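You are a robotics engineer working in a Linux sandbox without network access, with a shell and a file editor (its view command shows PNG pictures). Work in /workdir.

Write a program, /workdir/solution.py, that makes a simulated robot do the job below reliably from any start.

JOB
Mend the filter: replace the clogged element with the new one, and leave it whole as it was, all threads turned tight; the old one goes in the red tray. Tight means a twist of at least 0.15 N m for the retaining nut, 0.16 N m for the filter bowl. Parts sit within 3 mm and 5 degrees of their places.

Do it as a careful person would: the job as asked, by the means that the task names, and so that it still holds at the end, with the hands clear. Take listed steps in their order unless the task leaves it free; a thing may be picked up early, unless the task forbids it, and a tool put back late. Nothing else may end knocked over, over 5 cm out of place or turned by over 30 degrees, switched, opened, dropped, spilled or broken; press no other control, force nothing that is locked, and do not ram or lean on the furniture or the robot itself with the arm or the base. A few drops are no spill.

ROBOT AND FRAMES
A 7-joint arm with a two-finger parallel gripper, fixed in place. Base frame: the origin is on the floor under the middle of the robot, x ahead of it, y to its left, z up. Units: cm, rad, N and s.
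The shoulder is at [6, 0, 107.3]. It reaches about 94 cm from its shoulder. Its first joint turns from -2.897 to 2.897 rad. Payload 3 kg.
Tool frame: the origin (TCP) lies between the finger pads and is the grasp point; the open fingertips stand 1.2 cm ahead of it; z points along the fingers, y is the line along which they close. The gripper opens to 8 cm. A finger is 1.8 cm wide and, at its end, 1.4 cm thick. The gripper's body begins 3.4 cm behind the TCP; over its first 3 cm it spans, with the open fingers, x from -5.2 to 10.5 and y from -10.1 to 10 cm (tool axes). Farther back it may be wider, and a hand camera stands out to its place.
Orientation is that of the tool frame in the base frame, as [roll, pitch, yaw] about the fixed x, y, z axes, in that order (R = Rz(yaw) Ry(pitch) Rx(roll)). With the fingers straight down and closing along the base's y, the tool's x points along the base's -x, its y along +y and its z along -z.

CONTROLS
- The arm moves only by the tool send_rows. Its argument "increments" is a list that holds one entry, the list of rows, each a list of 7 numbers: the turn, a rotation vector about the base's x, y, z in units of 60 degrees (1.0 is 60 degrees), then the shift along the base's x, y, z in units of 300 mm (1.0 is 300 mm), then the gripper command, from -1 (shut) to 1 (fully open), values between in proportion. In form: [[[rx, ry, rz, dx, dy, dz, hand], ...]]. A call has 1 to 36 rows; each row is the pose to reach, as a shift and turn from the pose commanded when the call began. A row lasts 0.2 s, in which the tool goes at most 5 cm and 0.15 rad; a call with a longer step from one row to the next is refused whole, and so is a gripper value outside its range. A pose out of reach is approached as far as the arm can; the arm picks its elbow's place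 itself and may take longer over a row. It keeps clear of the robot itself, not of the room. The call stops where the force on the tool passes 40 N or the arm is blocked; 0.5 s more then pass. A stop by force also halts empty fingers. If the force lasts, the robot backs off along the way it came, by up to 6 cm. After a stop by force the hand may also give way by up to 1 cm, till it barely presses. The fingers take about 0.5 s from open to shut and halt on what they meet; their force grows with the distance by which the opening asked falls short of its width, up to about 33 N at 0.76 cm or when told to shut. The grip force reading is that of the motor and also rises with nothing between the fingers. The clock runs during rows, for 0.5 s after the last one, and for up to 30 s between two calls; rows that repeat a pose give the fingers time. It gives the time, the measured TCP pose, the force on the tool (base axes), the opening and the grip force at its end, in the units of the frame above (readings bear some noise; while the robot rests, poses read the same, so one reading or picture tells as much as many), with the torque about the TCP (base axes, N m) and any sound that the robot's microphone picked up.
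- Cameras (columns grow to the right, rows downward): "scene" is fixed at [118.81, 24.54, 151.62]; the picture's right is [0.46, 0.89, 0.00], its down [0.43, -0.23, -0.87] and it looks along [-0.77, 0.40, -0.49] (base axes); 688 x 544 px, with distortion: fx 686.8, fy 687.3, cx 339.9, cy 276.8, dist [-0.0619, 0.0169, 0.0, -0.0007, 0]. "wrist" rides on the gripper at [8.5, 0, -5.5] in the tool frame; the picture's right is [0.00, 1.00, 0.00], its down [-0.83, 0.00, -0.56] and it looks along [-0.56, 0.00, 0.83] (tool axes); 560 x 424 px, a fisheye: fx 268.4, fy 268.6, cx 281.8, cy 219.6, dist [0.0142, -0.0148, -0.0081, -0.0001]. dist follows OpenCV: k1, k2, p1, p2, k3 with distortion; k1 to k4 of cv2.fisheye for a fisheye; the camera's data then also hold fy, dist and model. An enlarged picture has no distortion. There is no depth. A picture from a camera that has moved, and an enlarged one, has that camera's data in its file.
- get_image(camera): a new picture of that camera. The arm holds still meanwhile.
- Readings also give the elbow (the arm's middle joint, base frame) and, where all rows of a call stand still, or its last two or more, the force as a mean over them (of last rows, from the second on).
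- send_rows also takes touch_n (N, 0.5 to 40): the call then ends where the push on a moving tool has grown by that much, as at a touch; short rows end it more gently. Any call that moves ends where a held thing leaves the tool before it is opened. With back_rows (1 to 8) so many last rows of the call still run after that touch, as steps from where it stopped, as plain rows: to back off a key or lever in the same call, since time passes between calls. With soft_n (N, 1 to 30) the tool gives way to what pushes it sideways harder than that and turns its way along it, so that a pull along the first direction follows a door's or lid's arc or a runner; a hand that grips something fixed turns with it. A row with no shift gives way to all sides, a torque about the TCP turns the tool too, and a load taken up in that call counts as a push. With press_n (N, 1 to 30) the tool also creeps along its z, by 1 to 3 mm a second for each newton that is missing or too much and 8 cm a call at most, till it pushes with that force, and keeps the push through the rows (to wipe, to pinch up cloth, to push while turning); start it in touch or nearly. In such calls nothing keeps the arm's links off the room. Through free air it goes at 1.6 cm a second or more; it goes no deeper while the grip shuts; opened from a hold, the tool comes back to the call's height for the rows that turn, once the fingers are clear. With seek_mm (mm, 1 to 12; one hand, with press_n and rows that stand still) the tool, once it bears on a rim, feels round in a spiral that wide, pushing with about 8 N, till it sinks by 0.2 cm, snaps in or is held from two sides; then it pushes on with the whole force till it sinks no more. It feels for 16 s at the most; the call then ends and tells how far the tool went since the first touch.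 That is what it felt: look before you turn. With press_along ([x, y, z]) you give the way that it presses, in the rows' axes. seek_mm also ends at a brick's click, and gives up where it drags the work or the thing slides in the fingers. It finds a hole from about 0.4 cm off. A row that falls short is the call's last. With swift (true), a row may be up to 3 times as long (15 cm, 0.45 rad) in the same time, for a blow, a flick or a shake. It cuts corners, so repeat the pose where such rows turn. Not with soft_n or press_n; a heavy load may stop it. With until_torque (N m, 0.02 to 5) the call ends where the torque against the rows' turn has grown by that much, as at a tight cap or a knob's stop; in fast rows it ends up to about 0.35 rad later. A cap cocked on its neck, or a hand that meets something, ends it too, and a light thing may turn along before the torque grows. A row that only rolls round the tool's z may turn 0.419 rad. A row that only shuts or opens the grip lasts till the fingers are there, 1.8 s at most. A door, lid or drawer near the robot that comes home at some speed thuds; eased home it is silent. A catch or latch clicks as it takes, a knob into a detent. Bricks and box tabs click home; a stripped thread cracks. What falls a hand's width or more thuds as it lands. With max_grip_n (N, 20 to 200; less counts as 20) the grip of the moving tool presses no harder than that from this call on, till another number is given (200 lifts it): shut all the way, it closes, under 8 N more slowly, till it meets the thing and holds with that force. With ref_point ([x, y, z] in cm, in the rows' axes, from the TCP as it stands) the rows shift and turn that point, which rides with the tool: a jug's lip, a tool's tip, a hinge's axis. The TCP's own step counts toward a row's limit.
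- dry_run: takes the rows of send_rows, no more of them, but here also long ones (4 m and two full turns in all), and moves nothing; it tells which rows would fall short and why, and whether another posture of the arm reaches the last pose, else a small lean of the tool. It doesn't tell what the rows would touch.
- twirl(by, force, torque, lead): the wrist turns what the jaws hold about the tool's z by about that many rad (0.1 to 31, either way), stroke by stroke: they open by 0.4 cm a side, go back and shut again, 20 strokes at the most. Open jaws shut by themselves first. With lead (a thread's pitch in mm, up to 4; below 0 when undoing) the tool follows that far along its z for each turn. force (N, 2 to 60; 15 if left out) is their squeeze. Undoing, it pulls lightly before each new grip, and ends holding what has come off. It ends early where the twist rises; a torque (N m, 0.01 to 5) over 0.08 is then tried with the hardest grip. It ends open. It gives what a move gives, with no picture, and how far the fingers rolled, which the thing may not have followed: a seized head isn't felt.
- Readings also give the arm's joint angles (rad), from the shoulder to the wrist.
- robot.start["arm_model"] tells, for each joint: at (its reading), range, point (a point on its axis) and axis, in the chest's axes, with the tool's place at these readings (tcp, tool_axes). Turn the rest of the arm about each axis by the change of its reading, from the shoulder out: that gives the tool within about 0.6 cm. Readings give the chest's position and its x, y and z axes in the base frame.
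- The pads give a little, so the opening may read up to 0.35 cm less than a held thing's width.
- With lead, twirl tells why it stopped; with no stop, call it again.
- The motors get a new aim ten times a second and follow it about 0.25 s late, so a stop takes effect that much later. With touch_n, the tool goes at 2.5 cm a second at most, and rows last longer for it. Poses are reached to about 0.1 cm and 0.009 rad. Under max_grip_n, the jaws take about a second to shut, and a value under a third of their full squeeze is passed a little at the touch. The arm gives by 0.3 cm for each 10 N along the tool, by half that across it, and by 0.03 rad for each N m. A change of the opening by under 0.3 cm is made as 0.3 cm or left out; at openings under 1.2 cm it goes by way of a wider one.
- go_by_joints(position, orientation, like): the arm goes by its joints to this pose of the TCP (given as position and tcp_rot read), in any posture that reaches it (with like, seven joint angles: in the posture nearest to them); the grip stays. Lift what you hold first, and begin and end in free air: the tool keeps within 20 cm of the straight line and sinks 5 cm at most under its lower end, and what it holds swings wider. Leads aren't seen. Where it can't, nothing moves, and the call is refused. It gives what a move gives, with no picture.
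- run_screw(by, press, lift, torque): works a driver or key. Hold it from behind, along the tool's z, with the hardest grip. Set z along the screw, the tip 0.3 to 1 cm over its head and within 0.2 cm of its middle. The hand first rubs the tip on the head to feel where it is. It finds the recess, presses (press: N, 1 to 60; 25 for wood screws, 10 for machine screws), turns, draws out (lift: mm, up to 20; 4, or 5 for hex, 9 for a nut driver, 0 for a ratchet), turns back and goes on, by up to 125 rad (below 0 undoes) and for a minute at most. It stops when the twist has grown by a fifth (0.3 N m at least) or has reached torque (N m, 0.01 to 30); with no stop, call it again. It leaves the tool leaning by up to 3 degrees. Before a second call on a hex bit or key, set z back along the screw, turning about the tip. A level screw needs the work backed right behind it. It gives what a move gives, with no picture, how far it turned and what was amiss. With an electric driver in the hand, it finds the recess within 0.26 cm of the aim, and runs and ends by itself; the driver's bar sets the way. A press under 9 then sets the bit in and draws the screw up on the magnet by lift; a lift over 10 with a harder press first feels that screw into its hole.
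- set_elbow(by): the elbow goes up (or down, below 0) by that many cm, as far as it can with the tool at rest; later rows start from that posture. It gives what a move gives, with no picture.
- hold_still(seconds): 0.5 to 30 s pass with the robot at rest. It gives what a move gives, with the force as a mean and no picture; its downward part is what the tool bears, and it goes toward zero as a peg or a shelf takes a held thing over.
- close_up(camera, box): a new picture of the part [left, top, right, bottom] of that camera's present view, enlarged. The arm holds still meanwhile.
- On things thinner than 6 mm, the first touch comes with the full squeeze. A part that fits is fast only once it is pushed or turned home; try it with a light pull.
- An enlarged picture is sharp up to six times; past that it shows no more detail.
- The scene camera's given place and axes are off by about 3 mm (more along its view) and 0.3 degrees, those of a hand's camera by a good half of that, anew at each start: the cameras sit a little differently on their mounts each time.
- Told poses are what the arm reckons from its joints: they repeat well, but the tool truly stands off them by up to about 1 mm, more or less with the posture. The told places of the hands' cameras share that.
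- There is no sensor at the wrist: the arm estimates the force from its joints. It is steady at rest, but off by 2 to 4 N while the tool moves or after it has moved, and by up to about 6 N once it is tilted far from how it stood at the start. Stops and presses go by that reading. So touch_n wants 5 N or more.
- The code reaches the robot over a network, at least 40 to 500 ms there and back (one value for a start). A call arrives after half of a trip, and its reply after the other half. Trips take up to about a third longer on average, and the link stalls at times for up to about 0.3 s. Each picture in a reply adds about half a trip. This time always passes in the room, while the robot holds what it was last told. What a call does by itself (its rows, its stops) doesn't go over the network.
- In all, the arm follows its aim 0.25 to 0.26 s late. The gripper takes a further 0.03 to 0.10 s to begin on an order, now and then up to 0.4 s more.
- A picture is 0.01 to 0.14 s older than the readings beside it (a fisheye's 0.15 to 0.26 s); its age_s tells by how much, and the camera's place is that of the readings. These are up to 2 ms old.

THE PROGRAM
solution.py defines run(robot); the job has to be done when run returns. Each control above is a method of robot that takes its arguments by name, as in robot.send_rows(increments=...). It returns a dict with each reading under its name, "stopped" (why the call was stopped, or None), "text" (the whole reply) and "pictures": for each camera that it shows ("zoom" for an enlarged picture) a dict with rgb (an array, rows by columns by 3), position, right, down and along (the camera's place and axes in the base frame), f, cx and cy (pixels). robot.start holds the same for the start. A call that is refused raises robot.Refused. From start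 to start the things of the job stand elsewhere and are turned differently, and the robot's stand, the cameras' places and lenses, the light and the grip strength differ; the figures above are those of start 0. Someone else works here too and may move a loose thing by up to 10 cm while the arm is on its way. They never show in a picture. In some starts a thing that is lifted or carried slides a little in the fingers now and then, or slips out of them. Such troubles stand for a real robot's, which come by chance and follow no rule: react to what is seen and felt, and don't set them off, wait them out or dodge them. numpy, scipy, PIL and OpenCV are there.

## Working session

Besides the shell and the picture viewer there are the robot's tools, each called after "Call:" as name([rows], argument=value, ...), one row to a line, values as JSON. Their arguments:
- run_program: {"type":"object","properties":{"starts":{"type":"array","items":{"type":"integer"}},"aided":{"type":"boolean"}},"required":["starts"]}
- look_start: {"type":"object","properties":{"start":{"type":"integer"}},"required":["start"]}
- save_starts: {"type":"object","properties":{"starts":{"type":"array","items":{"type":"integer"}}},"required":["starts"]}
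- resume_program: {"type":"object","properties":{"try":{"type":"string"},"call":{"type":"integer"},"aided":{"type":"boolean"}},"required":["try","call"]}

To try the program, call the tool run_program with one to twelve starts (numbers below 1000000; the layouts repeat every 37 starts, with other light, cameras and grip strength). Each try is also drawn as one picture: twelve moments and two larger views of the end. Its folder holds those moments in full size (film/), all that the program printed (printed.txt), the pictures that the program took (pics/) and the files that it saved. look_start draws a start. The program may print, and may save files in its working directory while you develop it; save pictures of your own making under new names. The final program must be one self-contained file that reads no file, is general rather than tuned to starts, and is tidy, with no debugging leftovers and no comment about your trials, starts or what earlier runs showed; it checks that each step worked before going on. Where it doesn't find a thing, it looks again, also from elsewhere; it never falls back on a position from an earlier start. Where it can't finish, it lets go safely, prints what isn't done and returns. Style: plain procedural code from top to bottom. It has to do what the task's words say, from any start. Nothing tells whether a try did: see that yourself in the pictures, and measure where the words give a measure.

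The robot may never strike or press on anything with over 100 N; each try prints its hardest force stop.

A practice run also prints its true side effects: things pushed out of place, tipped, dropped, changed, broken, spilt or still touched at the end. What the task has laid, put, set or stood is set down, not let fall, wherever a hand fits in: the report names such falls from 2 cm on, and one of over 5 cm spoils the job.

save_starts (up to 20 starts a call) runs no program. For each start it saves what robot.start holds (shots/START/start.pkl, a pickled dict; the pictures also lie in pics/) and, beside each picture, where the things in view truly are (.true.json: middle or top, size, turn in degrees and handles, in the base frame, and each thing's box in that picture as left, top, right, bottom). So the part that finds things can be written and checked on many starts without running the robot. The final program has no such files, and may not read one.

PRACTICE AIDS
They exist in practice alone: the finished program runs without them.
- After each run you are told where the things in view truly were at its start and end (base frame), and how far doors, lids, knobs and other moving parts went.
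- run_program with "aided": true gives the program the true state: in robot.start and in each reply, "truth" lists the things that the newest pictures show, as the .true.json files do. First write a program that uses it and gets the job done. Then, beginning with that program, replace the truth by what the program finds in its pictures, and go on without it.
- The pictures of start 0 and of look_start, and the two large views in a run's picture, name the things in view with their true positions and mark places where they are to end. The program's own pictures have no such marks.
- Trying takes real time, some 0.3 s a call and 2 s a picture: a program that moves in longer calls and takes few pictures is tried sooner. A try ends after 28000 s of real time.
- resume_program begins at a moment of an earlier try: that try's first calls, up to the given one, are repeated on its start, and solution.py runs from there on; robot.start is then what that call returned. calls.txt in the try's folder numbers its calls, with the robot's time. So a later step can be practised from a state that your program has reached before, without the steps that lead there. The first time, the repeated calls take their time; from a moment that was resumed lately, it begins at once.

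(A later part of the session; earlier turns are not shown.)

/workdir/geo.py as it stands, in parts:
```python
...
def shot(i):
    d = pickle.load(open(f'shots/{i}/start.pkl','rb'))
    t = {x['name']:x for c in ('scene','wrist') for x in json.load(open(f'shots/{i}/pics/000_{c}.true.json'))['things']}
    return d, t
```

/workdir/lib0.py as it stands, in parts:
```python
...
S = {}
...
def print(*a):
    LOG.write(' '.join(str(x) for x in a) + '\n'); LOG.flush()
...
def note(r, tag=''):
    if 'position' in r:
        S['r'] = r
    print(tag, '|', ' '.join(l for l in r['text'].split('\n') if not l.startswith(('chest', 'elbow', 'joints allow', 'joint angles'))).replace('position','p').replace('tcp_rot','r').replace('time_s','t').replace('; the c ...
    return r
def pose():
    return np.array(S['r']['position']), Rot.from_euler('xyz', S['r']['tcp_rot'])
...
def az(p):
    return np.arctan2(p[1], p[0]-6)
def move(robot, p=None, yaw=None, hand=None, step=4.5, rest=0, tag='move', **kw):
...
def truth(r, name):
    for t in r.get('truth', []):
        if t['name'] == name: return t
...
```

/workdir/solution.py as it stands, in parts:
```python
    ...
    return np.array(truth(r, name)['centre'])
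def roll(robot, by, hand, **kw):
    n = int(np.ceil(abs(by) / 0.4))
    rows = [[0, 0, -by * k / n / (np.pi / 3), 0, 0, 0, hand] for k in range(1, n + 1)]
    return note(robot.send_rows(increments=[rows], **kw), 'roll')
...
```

View /workdir/v/a.png

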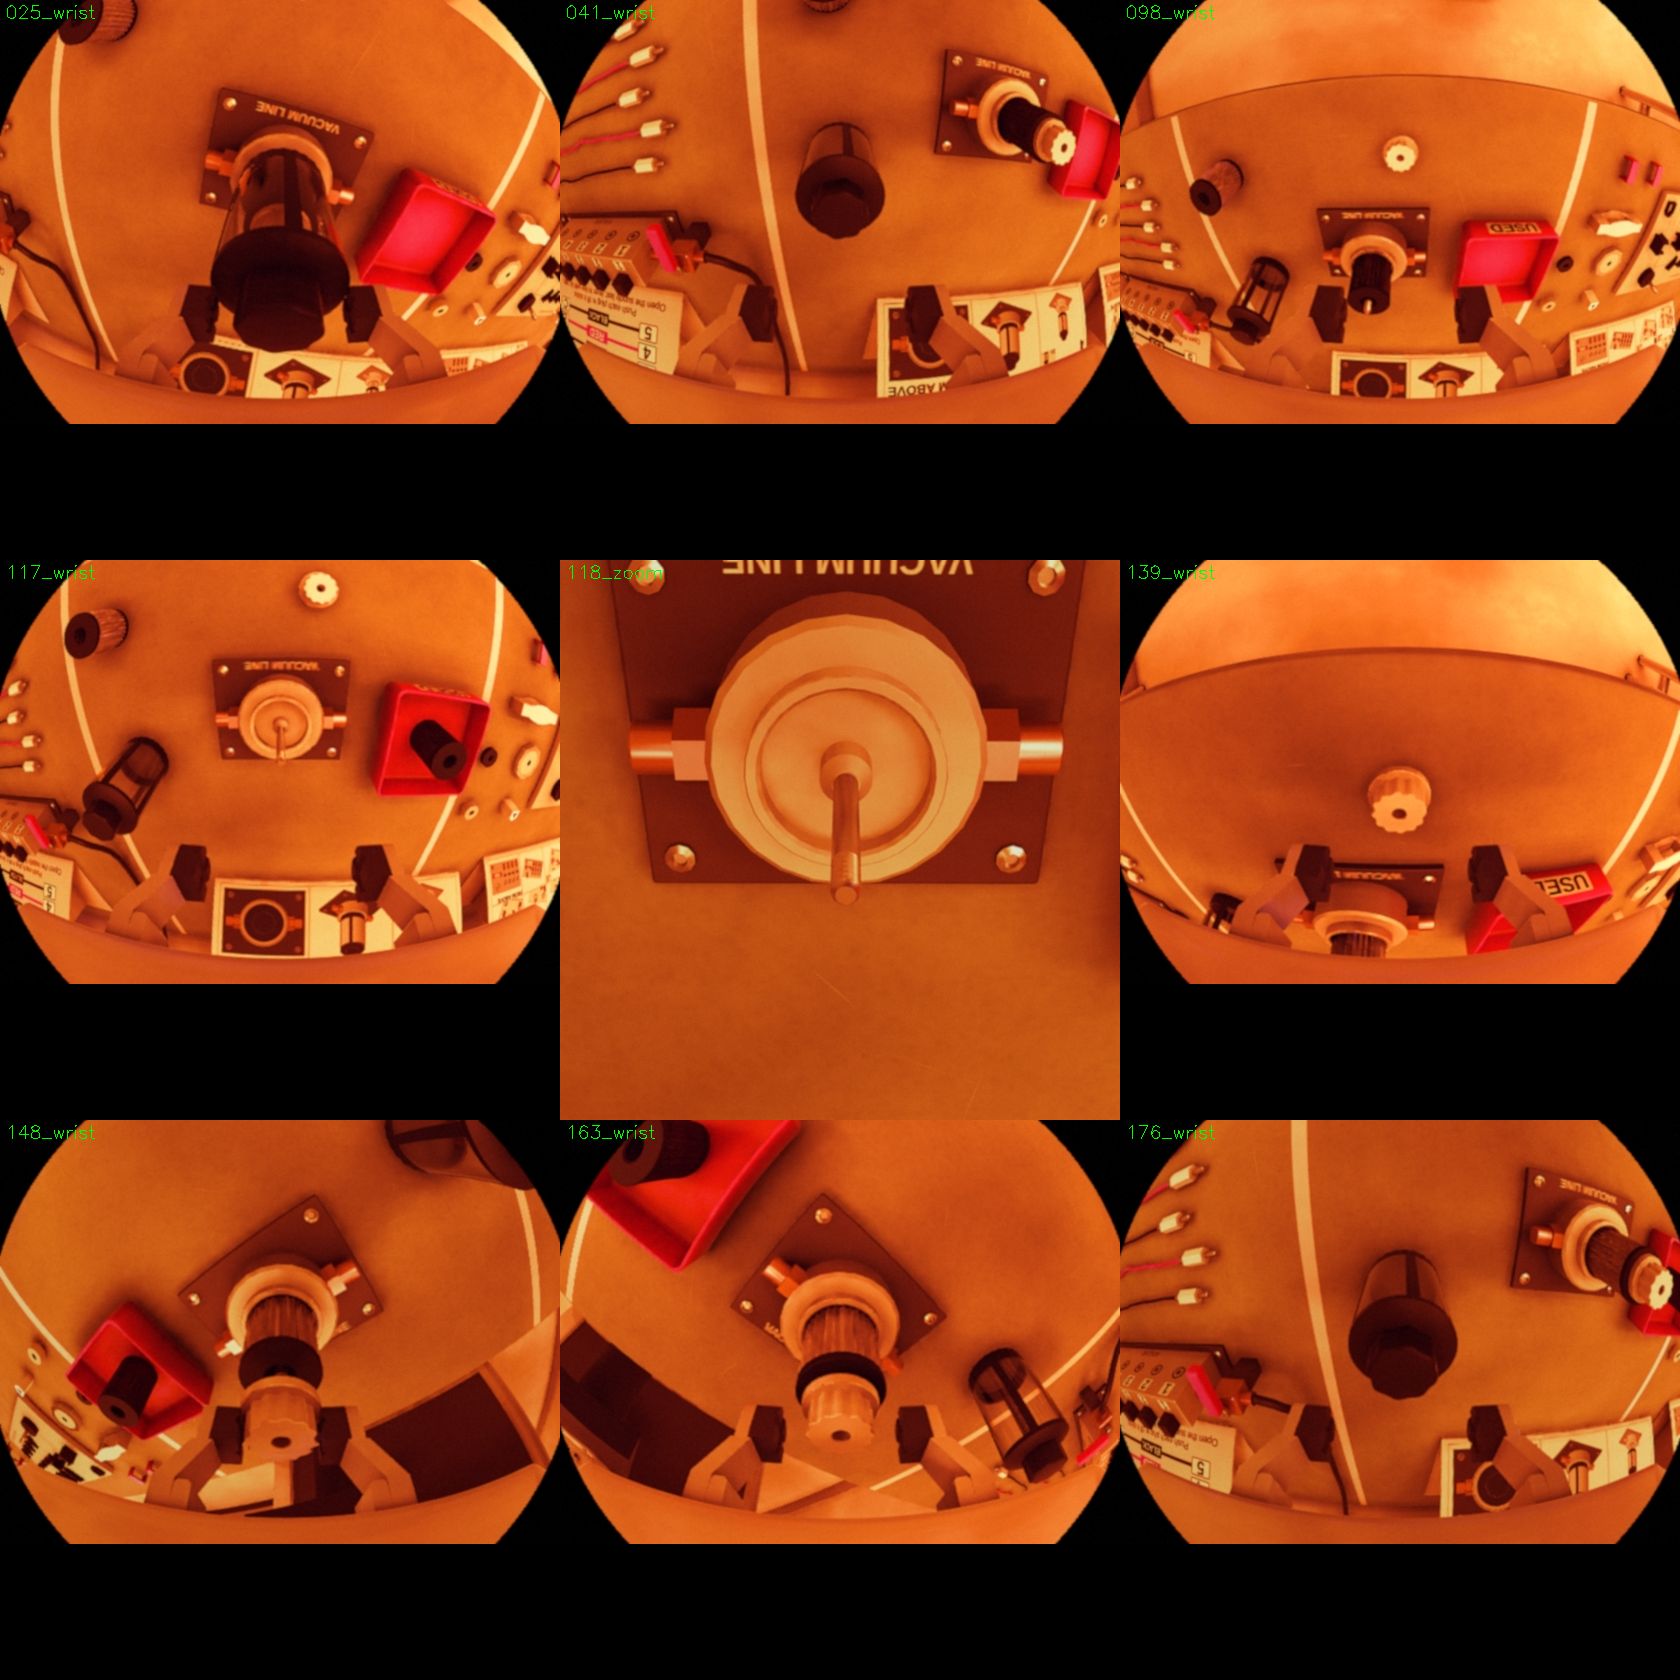

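```bash
cd /workdir; tail -c 900 runs/011_start36/printed.txt; echo; head -c 1800 runs/010_start6/log.txt; echo; head -c 1500 runs/010_start36/log.txt; python3 -c "
from geo import *
d,t=shot(36); print(d.keys()); print(d['arm_model']); print(d['text'])"
```

```text
Traceback (most recent call last):
  File "solution.py", line 124, in run
    note(robot.go_by_joints(position=[*c, 106], orientation=[np.pi, 0, yaw], like=[az(c), 0.6, 0, 1.3, 0, 1.2, 0]))
         ~~~~~~~~~~~~~~~~~~^^^^^^^^^^^^^^^^^^^^^^^^^^^^^^^^^^^^^^^^^^^^^^^^^^^^^^^^^^^^^^^^^^^^^^^^^^^^^^^^^^^^^^^
Refused: it found no way there; nothing moved


dict_keys(['stopped', 'text', 'time_s', 'position', 'tcp_rot', 'force', 'ft_torque', 'opening', 'finger_force', 'joint angles', 'elbow', 'chest position', 'chest axes', 'pictures', 'arm_model'])
{'at': [0.96883, -0.72606, 0.83531, 2.23716, 0.51854, 1.4584, 1.59541], 'range': [[-2.86234, 2.86234], [-1.72788, 1.72788], [-2.86234, 2.86234], [0.10472, 3.03687], [-2.86234, 2.86234], [-0.57596, 3.12414], [-3.64774, 2.07694]], 'point': [[6.0, 0.0, 0.0], [6.0, 0.0, 0.0], [-5.88, -17.29, 23.63], [-8.58, -10.42, 27.3], [-13.63, 28.43, 30.12], [-13.63, 28.43, 30.12], [-13.85, 37.23, 19.43]], 'axis': [[0.0, 0.0, 1.0], [-0.8242, 0.5663, 0.0], [-0.376, -0.5472, 0.7478], [-0.867, -0.0771, -0.4923], [-0.0247, 0.9934, -0.112], [-0.9997, -0.0248, 0.0002], [-0.0002, 0.0001, -1.0]], 'slides': [False, False, False, False, False, False, False], 'tcp': [-13.86, 37.23, 9.43], 'tool_axes': [[-1.0, -0.0002, 0.0002], [-0.0002, 1.0, 0.0001], [-0.0002, 0.0001, -1.0]]}
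time_s: 0.0
position: [-13.83, 37.24, 116.73]
tcp_rot: [3.141, 0.0, 3.141]
force: [0.0, 0.0, 0.0]
ft_torque: [0.0, 0.0, 0.0]
opening: 8.0
finger_force: 0.1
joint angles: [0.969, -0.726, 0.836, 2.238, 0.518, 1.459, 1.595]
elbow: [-8.6, -10.39, 134.59]
chest position: [-0.01, -0.02, 107.3]
chest axes: [[1.0, -0.0004, 0.0], [0.0004, 1.0, 0.0], [0.0, 0.0, 1.0]]head: cannot open 'runs/010_start6/log.txt' for reading: No such file or directory
head: cannot open 'runs/010_start36/log.txt' for reading: No such file or directory
```

View /workdir/runs/011_start3/film.png

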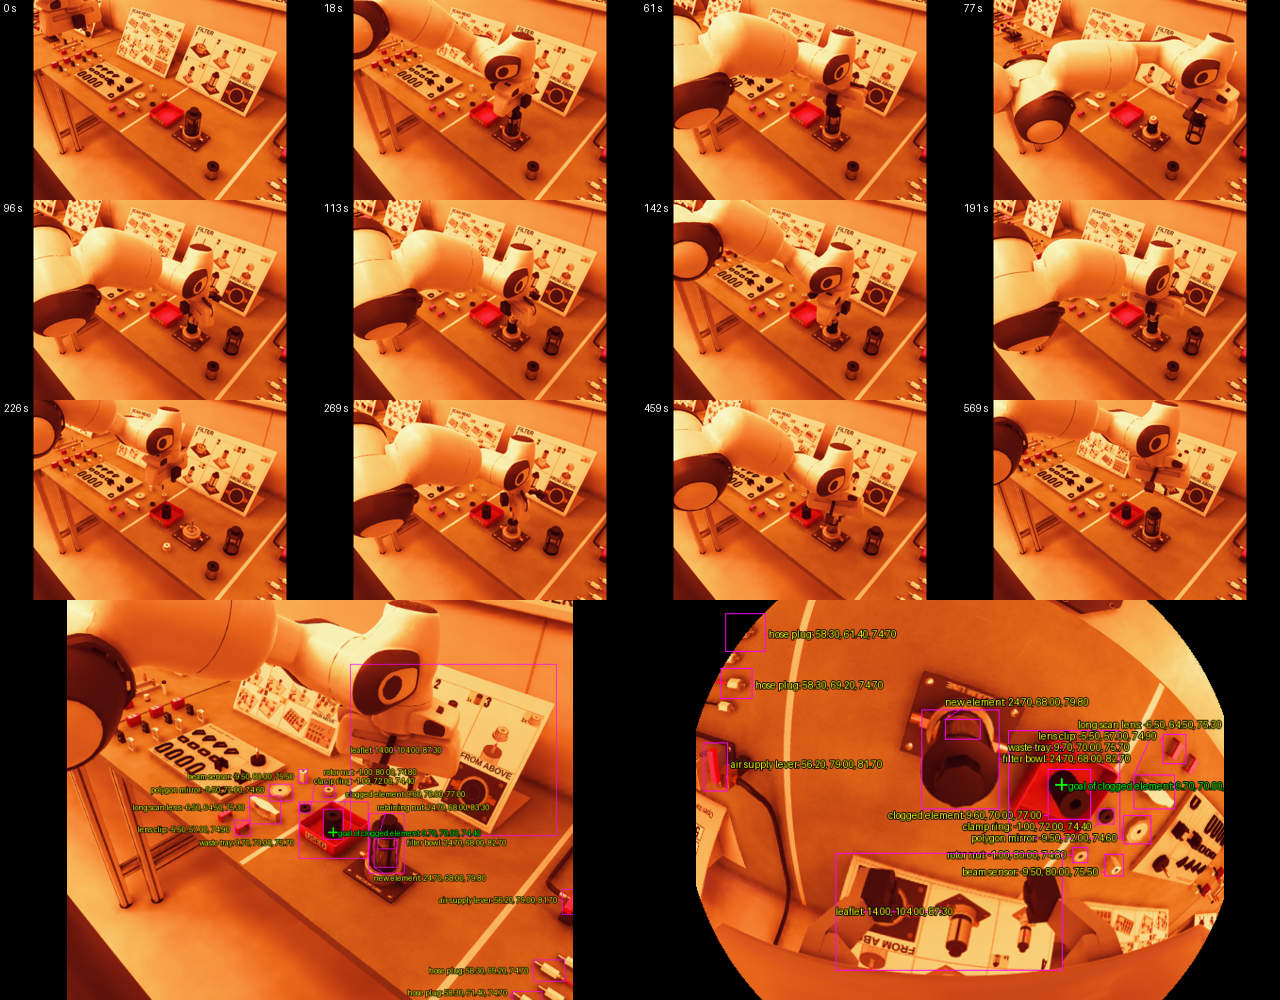

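```bash
cd /workdir; head -c 1500 runs/010_start6/printed.txt; echo; echo; head -c 1200 runs/010_start36/printed.txt; echo; grep -n "twirl" runs/011_start3/log.txt | cut -c1-420; cat runs/011_start3/calls.txt | sed -n 24,32p | cut -c1-200
```

```text
TRUE [39.8 68.8]
move | time_s: 2.7 position: [-7.57, 42.33, 113.83] tcp_rot: [3.138, 0.0, -2.684] force: [-1.4, -0.2, 0.3] ft_torque: [0.05, -0.3, -0.04] opening: 7.99 finger_force: 0.0 joint angles: [0.103, -1.477, 0.96, 2.152, 1.126, 2.009, 0.504] out of reach, approached as far as the arm can: row 4 (row 4: the arm would meet the robot's body; short by 2.1 cm and 0.087 rad) | stopped None
move | time_s: 4.3 position: [-0.3, 46.41, 109.86] tcp_rot: [-3.142, -0.002, -2.335] force: [-1.5, -0.8, -0.2] ft_torque: [0.07, -0.31, -0.14] opening: 7.2 finger_force: 0.0 joint angles: [-0.126, -1.574, 1.025, 2.154, 1.25, 2.025, -0.017] out of reach, approached as far as the arm can: row 3 (row 3: the arm would meet the robot's body; short by 1.3 cm and 0.052 rad) | stopped None
TRUE {'name': 'new element', 'centre': [39.8, 68.8, 76.6], 'size': [4.0, 3.9, 5.2], 'yaw': 131.0, 'tilt': 0, 'foot_top_z': [74.0, 79.2]} {'name': 'red tray', 'top': [4.7, 80.0, 74.4], 'size': [10.4, 10.4], 'yaw': 180.0}
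move | time_s: 5.4 position: [-0.27, 46.46, 109.79] tcp_rot: [-3.14, 0.0, -2.328] force: [-0.8, 1.1, -0.7] ft_torque: [-0.07, -0.28, -0.18] opening: 7.2 finger_force: 0.0 joint angles: [-0.126, -1.574, 1.026, 2.154, 1.25, 2.019, -0.023] out of reach, approached as far as the arm can: row 1 (row 1: the arm would meet the robot's body; short by 3.5 cm and 0.122 rad) | stopped None
move | time_s: 6.3 position: [-0.02, 46.58, 109.59] tcp_rot: [3.141, 0.0, -2.32] force: [-1.5, -0.6, -0.2] ft_torque:

TRUE [33.4 61. ]
move | time_s: 2.6 position: [-7.46, 40.52, 114.45] tcp_rot: [3.14, -0.001, -2.779] force: [0.0, -0.3, -0.7] ft_torque: [-0.07, -0.11, -0.01] opening: 8.0 finger_force: 0.1 joint angles: [0.113, -1.513, 0.918, 2.183, 1.112, 2.053, 0.574] out of reach, approached as far as the arm can: row 3 (row 3: the arm would meet the robot's body; short by 0.8 cm and 0.035 rad) | stopped None
move | time_s: 4.1 position: [-2.35, 43.03, 111.17] tcp_rot: [3.141, 0.002, -2.489] force: [1.5, -0.9, 0.7] ft_torque: [-0.08, 0.11, 0.05] opening: 7.2 finger_force: 0.0 joint angles: [-0.105, -1.689, 0.923, 2.206, 1.251, 2.154, 0.12] out of reach, approached as far as the arm can: row 3 (row 3: the arm would meet the robot's body; short by 2.7 cm and 0.122 rad) | stopped None
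TRUE {'name': 'new element', 'centre': [33.4, 61.0, 76.6], 'size': [4.0, 3.9, 5.2], 'yaw': 52.0, 'tilt': 0, 'foot_top_z': [74.0, 79.2]} {'name': 'red tray', 'top': [4.7, 70.0, 74.4], 'size': [10.4, 10.4], 'yaw': 180.0}
move | time_s: 5.2 position: [-2.38, 43.02, 111.17] tcp_rot: [-3.14, 0.002, -2.493] force: [1.5, -0.9, 0.7] ft_torque: [-0.06, 0.13, 0.06] opening: 7.2 finger_force: 0.0 joint angles: [-0.105, -1.689, 
23:twirl | t: 61.3 p: [24.63, 68.02, 88.79] r: [3.141, 0.002, 1.852] force: [-1.0, 0.3, -2.5] ft_torque: [-0.11, -0.13, -0.05] opening: 3.3 finger_force: 29.6 fingers rolled: -6.283 strokes: 3 stopped: it has come off its thread and is still held q7 -3.353
79:twirl | t: 190.8 p: [24.73, 67.91, 85.34] r: [-3.141, 0.002, 1.869] force: [-1.1, 0.6, -2.7] ft_torque: [0.03, -0.27, -0.18] opening: 2.48 finger_force: 29.6 stops so far: 1, the hardest at 40 N fingers rolled: -8.901 strokes: 4 stopped: it has come off its thread and is still held q7 -3.292
184:twirl | t: 346.8 p: [24.75, 67.99, 84.85] r: [3.131, -0.012, 2.323] force: [-0.4, -2.9, 0.9] mean force: [-0.62, -2.15, 0.25] ft_torque: [0.35, -0.06, -0.05] opening: 4.55 finger_force: 0.1 stops so far: 1, the hardest at 40 N fingers rolled: 16.232 strokes: 6 q7 2.072
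189:twirl | t: 416.7 p: [24.75, 67.97, 84.62] r: [3.124, -0.003, 2.317] force: [-2.2, 0.8, -0.2] mean force: [-2.1, 0.98, -0.26] ft_torque: [-0.07, -0.39, 0.0] opening: 3.86 finger_force: 0.1 stops so far: 1, the hardest at 40 N fingers rolled: 18.85 strokes: 7 q7 2.072
194:twirl | t: 459.3 p: [24.73, 68.02, 84.53] r: [-3.133, 0.005, -1.115] force: [-2.2, -0.1, -0.4] mean force: [-2.2, 0.07, -0.42] ft_torque: [0.15, -0.36, 0.05] opening: 3.86 finger_force: 0.1 stops so far: 1, the hardest at 40 N fingers rolled: 6.353 strokes: 5 stopped: the twist at the wrist rose to the torque asked for q7 -0.49
241:twirl | t: 565.7 p: [24.75, 67.99, 87.81] r: [-3.133, -0.004, -1.218] force: [-0.7, -0.9, -2.5] mean force: [-0.77, -0.92, -2.5] ft_torque: [0.17, -0.18, 0.06] opening: 5.08 finger_force: 0.0 stops so far: 1, the hardest at 40 N fingers rolled: 14.05 strokes: 7 stopped: the twist at the wrist rose to the torque asked for q7 -0.417
24 70.9 s send_rows
25 72.0 s send_rows
26 76.8 s send_rows
27 81.5 s send_rows
28 83.1 s send_rows
29 84.3 s send_rows
30 85.6 s send_rows
31 85.8 s get_image
32 88.0 s send_rows
```

```bash
cd /workdir; cat > body.py <<'EOF'
def run(robot):
    S['r'] = robot.start; S['hand'] = 1
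    b = truth(robot.start, 'filter bowl'); c = np.array(b['centre'])[:2]
    def J(): print('   q', S['r']['joint angles'], S['r']['elbow'])
    J()
    note(robot.set_elbow(by=30), 'elbow'); J()
    p, R = pose()
    a0 = az(p); a1 = az(c); sh = np.array([6, 0])
    r = min(np.linalg.norm(c - sh), 75)
    u = lambda a: np.array([np.cos(a), np.sin(a)])
    d = robot.dry_run(increments=[[[0,0,0,*(u(a0)*60/30),0,1]]]); print({k:v for k,v in d.items() if k not in('truth',)})
    move(robot, [*(sh + 58*u(a0)), 110], None, step=4); J()
    for a in np.linspace(a0, a1, 3)[1:]:
        move(robot, [*(sh + 58*u(a)), 110], a + np.pi, step=4); J()
    for z, qs in ((104, (1.4, 0, -1.4, -2.8)), (93, (-2.8, -1.4, 0, 1.4))):
        if z < 100: r = min(np.linalg.norm(c - sh), 78)
        for q in qs:
            move(robot, [*(sh + r*u(a1)), z], a1 + np.pi - q, step=4, rest=1); J()
            robot.get_image(camera='wrist')
    d = robot.dry_run(increments=[[[0,0,0,0,0,-0.1,1]]]); print({k:v for k,v in d.items() if k not in('truth',)})
    robot.get_image(camera='scene')
    robot.close_up(camera='scene', box=[244,150,544,400])
EOF
cat lib0.py body.py > solution.py; sed -i 's/^def roll(robot, by, hand, \*\*kw):/def roll(robot, by, hand, **kw):/' solution.py
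```

```text
(no output)
```

Call:
run_program(starts=[0,1,5,6,7,18,20,22,23,27,28,36], aided=true)

```text
start 0: the program ran to its end; ended at 29 s after 24 calls; force stops 0; side effects: none; picture: runs/012_start0/film.png
truly, at the start (base frame, cm): new element middle [38.8, 79.9, 76.6], turned 54.0 degrees; retaining nut middle [34.7, 68.0, 83.3], turned 0.0 degrees; filter bowl middle [34.7, 68.0, 82.7], turned 0.0 degrees; clogged element middle [34.7, 68.0, 79.8], turned 0.0 degrees; red tray top [19.7, 70.0, 74.4], turned 180.0 degrees
truly, at the end (base frame, cm): new element middle [38.8, 79.9, 76.6], turned 54.0 degrees; retaining nut middle [34.7, 68.0, 83.3], turned 0.0 degrees; filter bowl middle [34.7, 68.0, 82.7], turned 0.0 degrees; clogged element middle [34.7, 68.0, 79.8], turned 0.0 degrees; red tray top [19.7, 70.0, 74.4], turned 180.0 degrees; waste tray middle [19.7, 70.0, 75.7], turned 0.0 degrees; clamp ring middle [9.0, 72.0, 74.4], turned 180.0 degrees; rotor nut middle [9.0, 80.0, 74.8], turned 0.0 degrees; air supply lever middle [66.2, 79.0, 81.7], turned to 0.0 degrees (shut 0.0, open 90.0); long scan lens middle [3.5, 64.5, 75.3], turned 0.0 degrees; leaflet middle [26.9, 102.7, 87.3], turned 11.0 degrees; lens clip middle [4.5, 57.0, 74.9], turned 0.0 degrees; hose plug middle [68.3, 69.2, 74.7], turned -88.0 degrees; polygon mirror middle [0.5, 72.0, 74.6], turned 0.0 degrees; hose plug middle [68.3, 61.4, 74.7], turned -88.0 degrees; hose plug middle [70.7, 65.3, 74.7], turned -88.0 degrees
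truly, parts that move: air supply lever turns from 0 (shut) to 90 (open) degrees: 0 at the start, 0 to 0 on the way, 0 at the end

start 1: the program ran to its end; ended at 37 s after 24 calls; force stops 0; side effects: none; picture: runs/012_start1/film.png
truly, at the start (base frame, cm): new element middle [34.2, 62.1, 76.6], turned -8.0 degrees; retaining nut middle [12.5, 62.4, 83.3], turned -45.0 degrees; filter bowl middle [12.5, 62.4, 82.7], turned -45.0 degrees; clogged element middle [12.5, 62.4, 79.8], turned -45.0 degrees; red tray top [3.3, 74.5, 74.4], turned 135.0 degrees
truly, at the end (base frame, cm): new element middle [34.2, 62.1, 76.6], turned -8.0 degrees; retaining nut middle [12.5, 62.4, 83.3], turned -45.0 degrees; filter bowl middle [12.5, 62.4, 82.7], turned -45.0 degrees; clogged element middle [12.5, 62.4, 79.8], turned -45.0 degrees; red tray top [3.3, 74.5, 74.4], turned 135.0 degrees; waste tray middle [3.3, 74.5, 75.7], turned -45.0 degrees; leaflet middle [24.0, 88.2, 87.3], turned -43.0 degrees; clamp ring middle [-2.8, 83.4, 74.4], turned 135.0 degrees; rotor nut middle [2.8, 89.1, 74.8], turned -45.0 degrees; air supply lever middle [42.6, 48.0, 81.7], turned to 0.0 degrees (shut 0.0, open 90.0); long scan lens middle [-12.0, 82.0, 75.3], turned -45.0 degrees; lens clip middle [-16.6, 76.0, 74.9], turned -45.0 degrees; hose plug middle [37.1, 39.5, 74.7], turned -133.0 degrees; hose plug middle [31.6, 34.0, 74.7], turned -133.0 degrees; polygon mirror middle [-8.8, 89.4, 74.6], turned -45.0 degrees; beam sensor middle [-3.2, 95.1, 75.5], turned -45.0 degrees
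truly, parts that move: air supply lever turns from 0 (shut) to 90 (open) degrees: 0 at the start, 0 to 0 on the way, 0 at the end

start 5: the program ran to its end; ended at 29 s after 24 calls; force stops 0; side effects: none; picture: runs/012_start5/film.png
truly, at the start (base frame, cm): new element middle [59.2, 14.7, 76.6], turned -153.0 degrees; retaining nut middle [48.0, 20.3, 83.3], turned -90.0 degrees; filter bowl middle [48.0, 20.3, 82.7], turned -90.0 degrees; clogged element middle [48.0, 20.3, 79.8], turned -90.0 degrees; red tray top [50.0, 35.3, 74.4], turned 90.0 degrees; air supply lever middle [59.0, -11.2, 81.7], turned to 0.0 degrees (shut 0.0, open 90.0); hose plug middle [45.3, -15.7, 74.7], turned -178.0 degrees; hose plug middle [41.4, -13.3, 74.7], turned -178.0 degrees; hose plug middle [49.2, -13.3, 74.7], turned -178.0 degrees; hose plug middle [37.5, -15.7, 74.7], turned -178.0 degrees; hose plug middle [53.1, -15.7, 74.7], turned -178.0 degrees
truly, at the end (base frame, cm): new element middle [59.2, 14.7, 76.6], turned -153.0 degrees; retaining nut middle [48.0, 20.3, 83.3], turned -90.0 degrees; filter bowl middle [48.0, 20.3, 82.7], turned -90.0 degrees; clogged element middle [48.0, 20.3, 79.8], turned -90.0 degrees; red tray top [50.0, 35.3, 74.4], turned 90.0 degrees; waste tray middle [50.0, 35.3, 75.7], turned -90.0 degrees; clamp ring middle [52.0, 46.0, 74.4], turned 90.0 degrees; rotor nut middle [60.0, 46.0, 74.8], turned -90.0 degrees; leaflet middle [80.0, 30.3, 87.3], turned -75.0 degrees; air supply lever middle [59.0, -11.2, 81.7], turned to 0.0 degrees (shut 0.0, open 90.0); long scan lens middle [44.5, 51.5, 75.3], turned -90.0 degrees; lens clip middle [37.0, 50.5, 74.9], turned -90.0 degrees; hose plug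 middle [49.2, -13.3, 74.7], turned -178.0 degrees; polygon mirror middle [52.0, 54.5, 74.6], turned -90.0 degrees; hose plug middle [41.4, -13.3, 74.7], turned -178.0 degrees; beam sensor middle [60.0, 54.5, 75.5], turned -90.0 degrees
truly, parts that move: air supply lever turns from 0 (shut) to 90 (open) degrees: 0 at the start, 0 to 0 on the way, 0 at the end

start 6: the program crashed; ended at 12 s after 13 calls; force stops 0; side effects: none; picture: runs/012_start6/film.png
truly, at the start (base frame, cm): new element middle [39.8, 68.8, 76.6], turned 131.0 degrees; retaining nut middle [19.7, 78.0, 83.3], turned 0.0 degrees; filter bowl middle [19.7, 78.0, 82.7], turned 0.0 degrees; clogged element middle [19.7, 78.0, 79.8], turned 0.0 degrees; red tray top [4.7, 80.0, 74.4], turned 180.0 degrees
truly, at the end (base frame, cm): new element middle [39.8, 68.8, 76.6], turned 131.0 degrees; retaining nut middle [19.7, 78.0, 83.3], turned 0.0 degrees; filter bowl middle [19.7, 78.0, 82.7], turned 0.0 degrees; clogged element middle [19.7, 78.0, 79.8], turned 0.0 degrees; red tray top [4.7, 80.0, 74.4], turned 180.0 degrees; lens clip middle [-10.5, 67.0, 74.9], turned 0.0 degrees; lens clip middle [-16.5, 67.0, 74.9], turned 0.0 degrees; long scan lens middle [-11.5, 74.5, 75.3], turned 0.0 degrees; polygon mirror middle [-14.5, 82.0, 74.6], turned 0.0 degrees
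Traceback (most recent call last):
  File "solution.py", line 76, in run
    move(robot, [*(sh + r*u(a1)), z], a1 + np.pi - q, step=4, rest=1); J()
    ~~~~^^^^^^^^^^^^^^^^^^^^^^^^^^^^^^^^^^^^^^^^^^^^^^^^^^^^^^^^^^^^^
  File "solution.py", line 41, in move
    r = note(robot.send_rows(increments=[[[float(v) for v in row] for row in rows]], **kw), tag)
             ~~~~~~~~~~~~~~~^^^^^^^^^^^^^^^^^^^^^^^^^^^^^^^^^^^^^^^^^^^^^^^^^^^^^^^^^^^^^^
Refused: row 1 steps farther than a row can; nothing moved

start 7: the program ran to its end; ended at 41 s after 24 calls; force stops 0; side effects: none; picture: runs/012_start7/film.png
truly, at the start (base frame, cm): new element middle [44.7, 69.3, 76.6], turned 30.0 degrees; retaining nut middle [19.7, 73.0, 83.3], turned 0.0 degrees; filter bowl middle [19.7, 73.0, 82.7], turned 0.0 degrees; clogged element middle [19.7, 73.0, 79.8], turned 0.0 degrees; red tray top [4.7, 75.0, 74.4], turned -180.0 degrees; lens clip middle [-16.5, 62.0, 74.9], turned 0.0 degrees; lens clip middle [-10.5, 62.0, 74.9], turned 0.0 degrees
truly, at the end (base frame, cm): new element middle [44.7, 69.3, 76.6], turned 30.0 degrees; retaining nut middle [19.7, 73.0, 83.3], turned 0.0 degrees; filter bowl middle [19.7, 73.0, 82.7], turned 0.0 degrees; clogged element middle [19.7, 73.0, 79.8], turned 0.0 degrees; red tray top [4.7, 75.0, 74.4], turned -180.0 degrees; waste tray middle [4.7, 75.0, 75.7], turned 0.0 degrees; leaflet middle [21.0, 100.2, 87.3], turned -3.0 degrees; clamp ring middle [-6.0, 77.0, 74.4], turned -180.0 degrees; air supply lever middle [51.2, 84.0, 81.7], turned to 0.0 degrees (shut 0.0, open 90.0); long scan lens middle [-11.5, 69.5, 75.3], turned 0.0 degrees; lens clip middle [-10.5, 62.0, 74.9], turned 0.0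 degrees; hose plug middle [53.3, 74.2, 74.7], turned -88.0 degrees; polygon mirror middle [-14.5, 77.0, 74.6], turned 0.0 degrees; hose plug middle [53.3, 66.4, 74.7], turned -88.0 degrees; beam sensor middle [-14.5, 85.0, 75.5], turned 0.0 degrees; hose plug middle [55.7, 70.3, 74.7], turned -88.0 degrees
truly, parts that move: air supply lever turns from 0 (shut) to 90 (open) degrees: 0 at the start, 0 to 0 on the way, 0 at the end

start 18: the program ran to its end; ended at 29 s after 24 calls; force stops 0; side effects: none; picture: runs/012_start18/film.png
truly, at the start (base frame, cm): new element middle [37.1, 76.3, 76.6], turned 108.0 degrees; retaining nut middle [24.7, 73.0, 83.3], turned 0.0 degrees; filter bowl middle [24.7, 73.0, 82.7], turned 0.0 degrees; clogged element middle [24.7, 73.0, 79.8], turned 0.0 degrees; red tray top [9.7, 75.0, 74.4], turned 180.0 degrees; lens clip middle [-5.5, 62.0, 74.9], turned 0.0 degrees
truly, at the end (base frame, cm): new element middle [37.1, 76.3, 76.6], turned 108.0 degrees; retaining nut middle [24.7, 73.0, 83.3], turned 0.0 degrees; filter bowl middle [24.7, 73.0, 82.7], turned 0.0 degrees; clogged element middle [24.7, 73.0, 79.8], turned 0.0 degrees; red tray top [9.7, 75.0, 74.4], turned 180.0 degrees; waste tray middle [9.7, 75.0, 75.7], turned 0.0 degrees; clamp ring middle [-1.0, 77.0, 74.4], turned 180.0 degrees; rotor nut middle [-1.0, 85.0, 74.8], turned 0.0 degrees; leaflet middle [24.8, 106.4, 87.3], turned 0.0 degrees; air supply lever middle [56.2, 84.0, 81.7], turned to 0.0 degrees (shut 0.0, open 90.0); long scan lens middle [-6.5, 69.5, 75.3], turned 0.0 degrees; lens clip middle [-5.5, 62.0, 74.9], turned 0.0 degrees; hose plug middle [58.3, 74.2, 74.7], turned -88.0 degrees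; polygon mirror middle [-9.5, 77.0, 74.6], turned 0.0 degrees; hose plug middle [58.3, 66.4, 74.7], turned -88.0 degrees; beam sensor middle [-9.5, 85.0, 75.5], turned 0.0 degrees
truly, parts that move: air supply lever turns from 0 (shut) to 90 (open) degrees: 0 at the start, 0 to 0 on the way, 0 at the end

start 20: the program ran to its end; ended at 30 s after 24 calls; force stops 0; side effects: none; picture: runs/012_start20/film.png
truly, at the start (base frame, cm): new element middle [61.9, 54.7, 76.6], turned -114.0 degrees; retaining nut middle [64.7, 43.0, 83.3], turned 0.0 degrees; filter bowl middle [64.7, 43.0, 82.7], turned 0.0 degrees; clogged element middle [64.7, 43.0, 79.8], turned 0.0 degrees; red tray top [49.7, 45.0, 74.4], turned 180.0 degrees; scan head plate middle [7.0, 45.0, 77.0], turned 0.0 degrees; lens clip middle [28.5, 32.0, 74.9], turned 0.0 degrees; long scan lens middle [33.5, 39.5, 75.3], turned 0.0 degrees; polygon mirror middle [30.5, 47.0, 74.6], turned 0.0 degrees; lens clip middle [34.5, 32.0, 74.9], turned 0.0 degrees; beam sensor middle [30.5, 55.0, 75.5], turned 0.0 degrees; clamp ring middle [39.0, 47.0, 74.4], turned 180.0 degrees
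truly, at the end (base frame, cm): new element middle [61.9, 54.7, 76.6], turned -114.0 degrees; retaining nut middle [64.7, 43.0, 83.3], turned 0.0 degrees; filter bowl middle [64.7, 43.0, 82.7], turned 0.0 degrees; clogged element middle [64.7, 43.0, 79.8], turned 0.0 degrees; red tray top [49.7, 45.0, 74.4], turned 180.0 degrees; waste tray middle [49.7, 45.0, 75.7], turned 0.0 degrees; clamp ring middle [39.0, 47.0, 74.4], turned 180.0 degrees; air supply lever middle [96.2, 54.0, 81.7], turned to 0.0 degrees (shut 0.0, open 90.0); long scan lens middle [33.5, 39.5, 75.3], turned 0.0 degrees; leaflet middle [54.2, 77.1, 87.3], turned 14.0 degrees; lens clip middle [34.5, 32.0, 74.9], turned 0.0 degrees; hose plug middle [98.3, 44.2, 74.7], turned -88.0 degrees; hose plug middle [100.7, 48.1, 74.7], turned -88.0 degrees; lens clip middle [28.5, 32.0, 74.9], turned 0.0 degrees; hose plug middle [100.7, 32.5, 74.7], turned -88.0 degrees
truly, parts that move: air supply lever turns from 0 (shut) to 90 (open) degrees: 0 at the start, 0 to 0 on the way, 0 at the end

start 22: the program ran to its end; ended at 30 s after 24 calls; force stops 0; side effects: none; picture: runs/012_start22/film.png
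truly, at the start (base frame, cm): new element middle [9.5, 67.7, 76.6], turned 36.0 degrees; retaining nut middle [14.7, 78.0, 83.3], turned 0.0 degrees; filter bowl middle [14.7, 78.0, 82.7], turned 0.0 degrees; clogged element middle [14.7, 78.0, 79.8], turned 0.0 degrees; red tray top [-0.3, 80.0, 74.4], turned 180.0 degrees; lens clip middle [-15.5, 67.0, 74.9], turned 0.0 degrees
truly, at the end (base frame, cm): new element middle [9.5, 67.7, 76.6], turned 36.0 degrees; retaining nut middle [14.7, 78.0, 83.3], turned 0.0 degrees; filter bowl middle [14.7, 78.0, 82.7], turned 0.0 degrees; clogged element middle [14.7, 78.0, 79.8], turned 0.0 degrees; red tray top [-0.3, 80.0, 74.4], turned 180.0 degrees; waste tray middle [-0.3, 80.0, 75.7], turned 0.0 degrees; leaflet middle [11.5, 103.5, 87.3], turned 0.0 degrees; clamp ring middle [-11.0, 82.0, 74.4], turned 180.0 degrees; rotor nut middle [-11.0, 90.0, 74.8], turned 0.0 degrees; air supply lever middle [46.2, 89.0, 81.7], turned to 0.0 degrees (shut 0.0, open 90.0); long scan lens middle [-16.5, 74.5, 75.3], turned 0.0 degrees; lens clip middle [-15.5, 67.0, 74.9], turned 0.0 degrees; hose plug middle [48.3, 79.2, 74.7], turned -88.0 degrees; hose plug middle [48.3, 71.4, 74.7], turned -88.0 degrees; hose plug middle [50.7, 75.3, 74.7], turned -88.0 degrees; hose plug middle [50.7, 83.1, 74.7], turned -88.0 degrees
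truly, parts that move: air supply lever turns from 0 (shut) to 90 (open) degrees: 0 at the start, 0 to 0 on the way, 0 at the end

start 23: the program ran to its end; ended at 32 s after 24 calls; force stops 0; side effects: none; picture: runs/012_start23/film.png
truly, at the start (base frame, cm): new element middle [56.0, 63.2, 76.6], turned 109.0 degrees; retaining nut middle [29.7, 73.0, 83.3], turned 0.0 degrees; filter bowl middle [29.7, 73.0, 82.7], turned 0.0 degrees; clogged element middle [29.7, 73.0, 79.8], turned 0.0 degrees; red tray top [14.7, 75.0, 74.4], turned -180.0 degrees
truly, at the end (base frame, cm): new element middle [56.0, 63.2, 76.6], turned 109.0 degrees; retaining nut middle [29.7, 73.0, 83.3], turned 0.0 degrees; filter bowl middle [29.7, 73.0, 82.7], turned 0.0 degrees; clogged element middle [29.7, 73.0, 79.8], turned 0.0 degrees; red tray top [14.7, 75.0, 74.4], turned -180.0 degrees; waste tray middle [14.7, 75.0, 75.7], turned 0.0 degrees; leaflet middle [24.7, 102.9, 87.3], turned 6.0 degrees; clamp ring middle [4.0, 77.0, 74.4], turned -180.0 degrees; rotor nut middle [4.0, 85.0, 74.8], turned 0.0 degrees; air supply lever middle [61.2, 84.0, 81.7], turned to 0.0 degrees (shut 0.0, open 90.0); long scan lens middle [-1.5, 69.5, 75.3], turned 0.0 degrees; lens clip middle [-0.5, 62.0, 74.9], turned 0.0 degrees; hose plug middle [63.3, 74.2, 74.7], turned -88.0 degrees; hose plug middle [63.3, 66.4, 74.7], turned -88.0 degrees; polygon mirror middle [-4.5, 77.0, 74.6], turned 0.0 degrees; beam sensor middle [-4.5, 85.0, 75.5], turned 0.0 degrees
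truly, parts that move: air supply lever turns from 0 (shut) to 90 (open) degrees: 0 at the start, 0 to 0 on the way, 0 at the end

start 27: the program crashed; ended at 12 s after 13 calls; force stops 0; side effects: none; picture: runs/012_start27/film.png
truly, at the start (base frame, cm): new element middle [16.7, 81.6, 76.6], turned -158.0 degrees; retaining nut middle [24.7, 68.0, 83.3], turned 0.0 degrees; filter bowl middle [24.7, 68.0, 82.7], turned 0.0 degrees; clogged element middle [24.7, 68.0, 79.8], turned 0.0 degrees; red tray top [9.7, 70.0, 74.4], turned -180.0 degrees; lens clip middle [-11.5, 57.0, 74.9], turned 0.0 degrees; lens clip middle [-5.5, 57.0, 74.9], turned 0.0 degrees
truly, at the end (base frame, cm): new element middle [16.7, 81.6, 76.6], turned -158.0 degrees; retaining nut middle [24.7, 68.0, 83.3], turned 0.0 degrees; filter bowl middle [24.7, 68.0, 82.7], turned 0.0 degrees; clogged element middle [24.7, 68.0, 79.8], turned 0.0 degrees; red tray top [9.7, 70.0, 74.4], turned -180.0 degrees; lens clip middle [-11.5, 57.0, 74.9], turned 0.0 degrees; lens clip middle [-5.5, 57.0, 74.9], turned 0.0 degrees; long scan lens middle [-6.5, 64.5, 75.3], turned 0.0 degrees; polygon mirror middle [-9.5, 72.0, 74.6], turned 0.0 degrees; clamp ring middle [-1.0, 72.0, 74.4], turned -180.0 degrees; beam sensor middle [-9.5, 80.0, 75.5], turned 0.0 degrees; waste tray middle [9.7, 70.0, 75.7], turned 0.0 degrees; scan head plate middle [-33.0, 70.0, 77.0], turned 0.0 degrees; rotor nut middle [-1.0, 80.0, 74.8], turned 0.0 degrees
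Traceback (most recent call last):
  File "solution.py", line 76, in run
    move(robot, [*(sh + r*u(a1)), z], a1 + np.pi - q, step=4, rest=1); J()
    ~~~~^^^^^^^^^^^^^^^^^^^^^^^^^^^^^^^^^^^^^^^^^^^^^^^^^^^^^^^^^^^^^
  File "solution.py", line 41, in move
    r = note(robot.send_rows(increments=[[[float(v) for v in row] for row in rows]], **kw), tag)
             ~~~~~~~~~~~~~~~^^^^^^^^^^^^^^^^^^^^^^^^^^^^^^^^^^^^^^^^^^^^^^^^^^^^^^^^^^^^^^
Refused: row 1 steps farther than a row can; nothing moved

start 28: the program ran to its end; ended at 36 s after 24 calls; force stops 0; side effects: none; picture: runs/012_start28/film.png
truly, at the start (base frame, cm): new element middle [17.3, 80.5, 76.6], turned 83.0 degrees; retaining nut middle [19.7, 68.0, 83.3], turned 0.0 degrees; filter bowl middle [19.7, 68.0, 82.7], turned 0.0 degrees; clogged element middle [19.7, 68.0, 79.8], turned 0.0 degrees; red tray top [36.1, 70.0, 74.4], turned -120.0 degrees; waste tray middle [36.1, 70.0, 75.7], turned 60.0 degrees; hose plug middle [53.3, 61.4, 74.7], turned -88.0 degrees; hose plug middle [55.7, 57.5, 74.7], turned -88.0 degrees
truly, at the end (base frame, cm): new element middle [17.3, 80.5, 76.6], turned 83.0 degrees; retaining nut middle [19.7, 68.0, 83.3], turned 0.0 degrees; filter bowl middle [19.7, 68.0, 82.7], turned 0.0 degrees; clogged element middle [19.7, 68.0, 79.8], turned 0.0 degrees; red tray top [36.1, 70.0, 74.4], turned -120.0 degrees; waste tray middle [36.1, 70.0, 75.7], turned 60.0 degrees; clamp ring middle [-6.0, 72.0, 74.4], turned -180.0 degrees; rotor nut middle [-6.0, 80.0, 74.8], turned 0.0 degrees; leaflet middle [16.3, 101.2, 87.3], turned -7.0 degrees; air supply lever middle [51.2, 79.0, 81.7], turned to 0.0 degrees (shut 0.0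, open 90.0); long scan lens middle [-11.5, 64.5, 75.3], turned 0.0 degrees; hose plug middle [53.3, 69.2, 74.7], turned -88.0 degrees; hose plug middle [53.3, 61.4, 74.7], turned -88.0 degrees; hose plug middle [55.7, 65.3, 74.7], turned -88.0 degrees; hose plug middle [55.7, 73.1, 74.7], turned -88.0 degrees; hose plug middle [55.7, 57.5, 74.7], turned -88.0 degrees
truly, parts that move: air supply lever turns from 0 (shut) to 90 (open) degrees: 0 at the start, 0 to 0 on the way, 0 at the end

start 36: the program crashed; ended at 11 s after 13 calls; force stops 0; side effects: none; picture: runs/012_start36/film.png
truly, at the start (base frame, cm): new element middle [33.4, 61.0, 76.6], turned 52.0 degrees; retaining nut middle [19.7, 68.0, 83.3], turned 0.0 degrees; filter bowl middle [19.7, 68.0, 82.7], turned 0.0 degrees; clogged element middle [19.7, 68.0, 79.8], turned 0.0 degrees; red tray top [4.7, 70.0, 74.4], turned 180.0 degrees
truly, at the end (base frame, cm): new element middle [33.4, 61.0, 76.6], turned 52.0 degrees; retaining nut middle [19.7, 68.0, 83.3], turned 0.0 degrees; filter bowl middle [19.7, 68.0, 82.7], turned 0.0 degrees; clogged element middle [19.7, 68.0, 79.8], turned 0.0 degrees; red tray top [4.7, 70.0, 74.4], turned 180.0 degrees; lens clip middle [-10.5, 57.0, 74.9], turned 0.0 degrees; lens clip middle [-16.5, 57.0, 74.9], turned 0.0 degrees; long scan lens middle [-11.5, 64.5, 75.3], turned 0.0 degrees; polygon mirror middle [-14.5, 72.0, 74.6], turned 0.0 degrees; clamp ring middle [-6.0, 72.0, 74.4], turned 180.0 degrees; waste tray middle [4.7, 70.0, 75.7], turned 0.0 degrees; beam sensor middle [-14.5, 80.0, 75.5], turned 0.0 degrees; rotor nut middle [-6.0, 80.0, 74.8], turned 0.0 degrees
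Traceback (most recent call last):
  File "solution.py", line 76, in run
    move(robot, [*(sh + r*u(a1)), z], a1 + np.pi - q, step=4, rest=1); J()
    ~~~~^^^^^^^^^^^^^^^^^^^^^^^^^^^^^^^^^^^^^^^^^^^^^^^^^^^^^^^^^^^^^
  File "solution.py", line 41, in move
    r = note(robot.send_rows(increments=[[[float(v) for v in row] for row in rows]], **kw), tag)
             ~~~~~~~~~~~~~~~^^^^^^^^^^^^^^^^^^^^^^^^^^^^^^^^^^^^^^^^^^^^^^^^^^^^^^^^^^^^^^
Refused: row 1 steps farther than a row can; nothing moved
```

```bash
cd /workdir; cut -c1-520 runs/012_start36/log.txt | head -12; echo; grep -E "^   q|^\{" runs/012_start1/log.txt | cut -c1-300; grep -E "^   q" runs/012_start7/log.txt | head -3; grep -c "out of reach" runs/012_*/log.txt
```

```text
   q [0.969, -0.726, 0.836, 2.238, 0.518, 1.459, 1.595] [-8.6, -10.39, 134.59]
elbow | t: 0.9 p: [-13.85, 37.23, 116.72] r: [3.141, 0.0, 3.141] force: [0.2, -0.1, -0.1] ft_torque: [0.04, 0.03, 0.02] opening: 8.0 finger_force: 0.0 out of reach, approached as far as the arm can: row 1 q7 1.595
   q [0.969, -0.726, 0.836, 2.238, 0.518, 1.459, 1.595] [-8.6, -10.39, 134.59]
{'stopped': None, 'text': "would fall short: row 1 (row 1: the arm would meet the robot's body; short by 41.1 cm and 0.0 rad; no clear posture reaches the last pose from here)", 'would fall short': "row 1 (row 1: the arm would meet the robot's body; short by 41.1 cm and 0.0 rad; no clear posture reaches the last pose from here)", 'pictures': {}}
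move | t: 3.4 p: [-21.23, 51.13, 109.92] r: [-3.137, 0.002, -3.141] force: [1.9, 0.0, 0.2] ft_torque: [-0.1, 0.07, 0.14] opening: 8.0 finger_force: 0.1 q7 1.422
   q [0.161, -1.038, 1.374, 1.815, 1.005, 1.616, 1.422] [-21.4, 3.8, 124.69]
move | t: 5.6 p: [-11.19, 54.57, 110.04] r: [3.138, -0.002, -2.217] force: [1.3, 0.0, -0.8] ft_torque: [-0.17, 0.18, 0.04] opening: 8.0 finger_force: 0.0 out of reach, approached as far as the arm can: row 8 (row 8: the arm would meet the robot's body; short by 1.5 cm and 0.14 rad) q7 0.241
   q [-0.051, -1.213, 1.272, 1.833, 1.145, 1.747, 0.241] [-22.3, 9.32, 120.58]
move | t: 6.5 p: [-11.18, 54.57, 110.06] r: [3.138, -0.001, -2.218] force: [1.2, -0.2, -0.8] ft_torque: [-0.11, 0.14, 0.05] opening: 8.0 finger_force: 0.0 out of reach, approached as far as the arm can: row 1 (row 1: the arm would meet the robot's body; short by 3.6 cm and 0.052 rad) q7 0.243
   q [-0.051, -1.213, 1.272, 1.833, 1.145, 1.747, 0.243] [-22.29, 9.33, 120.71]
move | t: 7.3 p: [-11.18, 54.57, 110.06] r: [3.138, -0.001, -2.218] force: [1.2, -0.2, -0.8] ft_torque: [-0.11, 0.16, 0.06] opening: 8.0 finger_force: 0.0 out of reach, approached as far as the arm can: row 1 (row 1: the arm would meet the robot's body; short by 3.8 cm and 0.105 rad) q7 0.243
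   q [-0.051, -1.213, 1.272, 1.833, 1.145, 1.747, 0.243] [-22.29, 9.33, 120.71]

   q [0.794, -0.353, 0.897, 2.056, 0.283, 1.319, 1.588] [-2.89, 0.2, 138.71]
   q [0.794, -0.353, 0.897, 2.056, 0.283, 1.319, 1.588] [-2.89, 0.2, 138.71]
{'stopped': None, 'text': "would fall short: row 1 (row 1: the arm would meet the robot's body; short by 60.0 cm and 0.0 rad; no clear posture reaches the last pose from here)", 'would fall short': "row 1 (row 1: the arm would meet the robot's body; short by 60.0 cm and 0.0 rad; no clear posture rea
   q [0.794, -0.353, 0.897, 2.056, 0.283, 1.319, 1.588] [-2.89, 0.2, 138.71]
   q [0.88, 0.11, 0.792, 1.894, -0.086, 1.176, 0.056] [7.4, 10.89, 138.09]
   q [0.784, 0.098, 0.707, 1.899, -0.068, 1.166, 0.052] [8.78, 10.41, 138.09]
   q [0.963, 0.307, 0.555, 1.798, -0.175, 1.084, 1.515] [11.7, 15.81, 135.28]
   q [0.808, 0.339, 0.735, 1.801, -0.255, 1.093, 0.161] [13.2, 15.61, 135.09]
   q [0.644, 0.415, 0.941, 1.787, -0.374, 1.127, -1.161] [15.71, 15.6, 134.29]
   q [0.478, 0.555, 1.171, 1.775, -0.55, 1.189, -2.456] [19.68, 15.7, 132.5]
   q [0.572, 0.684, 1.021, 1.862, -0.693, 1.005, -2.37] [21.8, 18.58, 129.11]
   q [0.752, 0.543, 0.789, 1.883, -0.48, 0.915, -1.091] [17.5, 18.8, 131.31]
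   q [0.956, 0.461, 0.553, 1.897, -0.305, 0.871, 0.192] [14.2, 19.08, 132.5]
   q [1.164, 0.419, 0.326, 1.901, -0.169, 0.848, 1.513] [11.49, 19.39, 132.99]
{'stopped': None, 'text': 'every row is in reach', 'every row is in reach': '', 'pictures': {}}
   q [1.925, -0.168, 0.103, 2.018, 0.017, 1.288, 2.021] [4.2, 2.41, 139.8]
   q [1.925, -0.168, 0.103, 2.018, 0.017, 1.288, 2.021] [4.2, 2.41, 139.8]
   q [1.909, 0.079, 0.129, 1.897, -0.01, 1.169, 2.044] [1.52, 9.71, 138.19]
runs/012_start0/log.txt:1
runs/012_start1/log.txt:2
runs/012_start18/log.txt:1
runs/012_start20/log.txt:1
runs/012_start22/log.txt:1
runs/012_start23/log.txt:1
runs/012_start27/log.txt:7
runs/012_start28/log.txt:1
runs/012_start36/log.txt:7
runs/012_start5/log.txt:1
runs/012_start6/log.txt:7
runs/012_start7/log.txt:1
```

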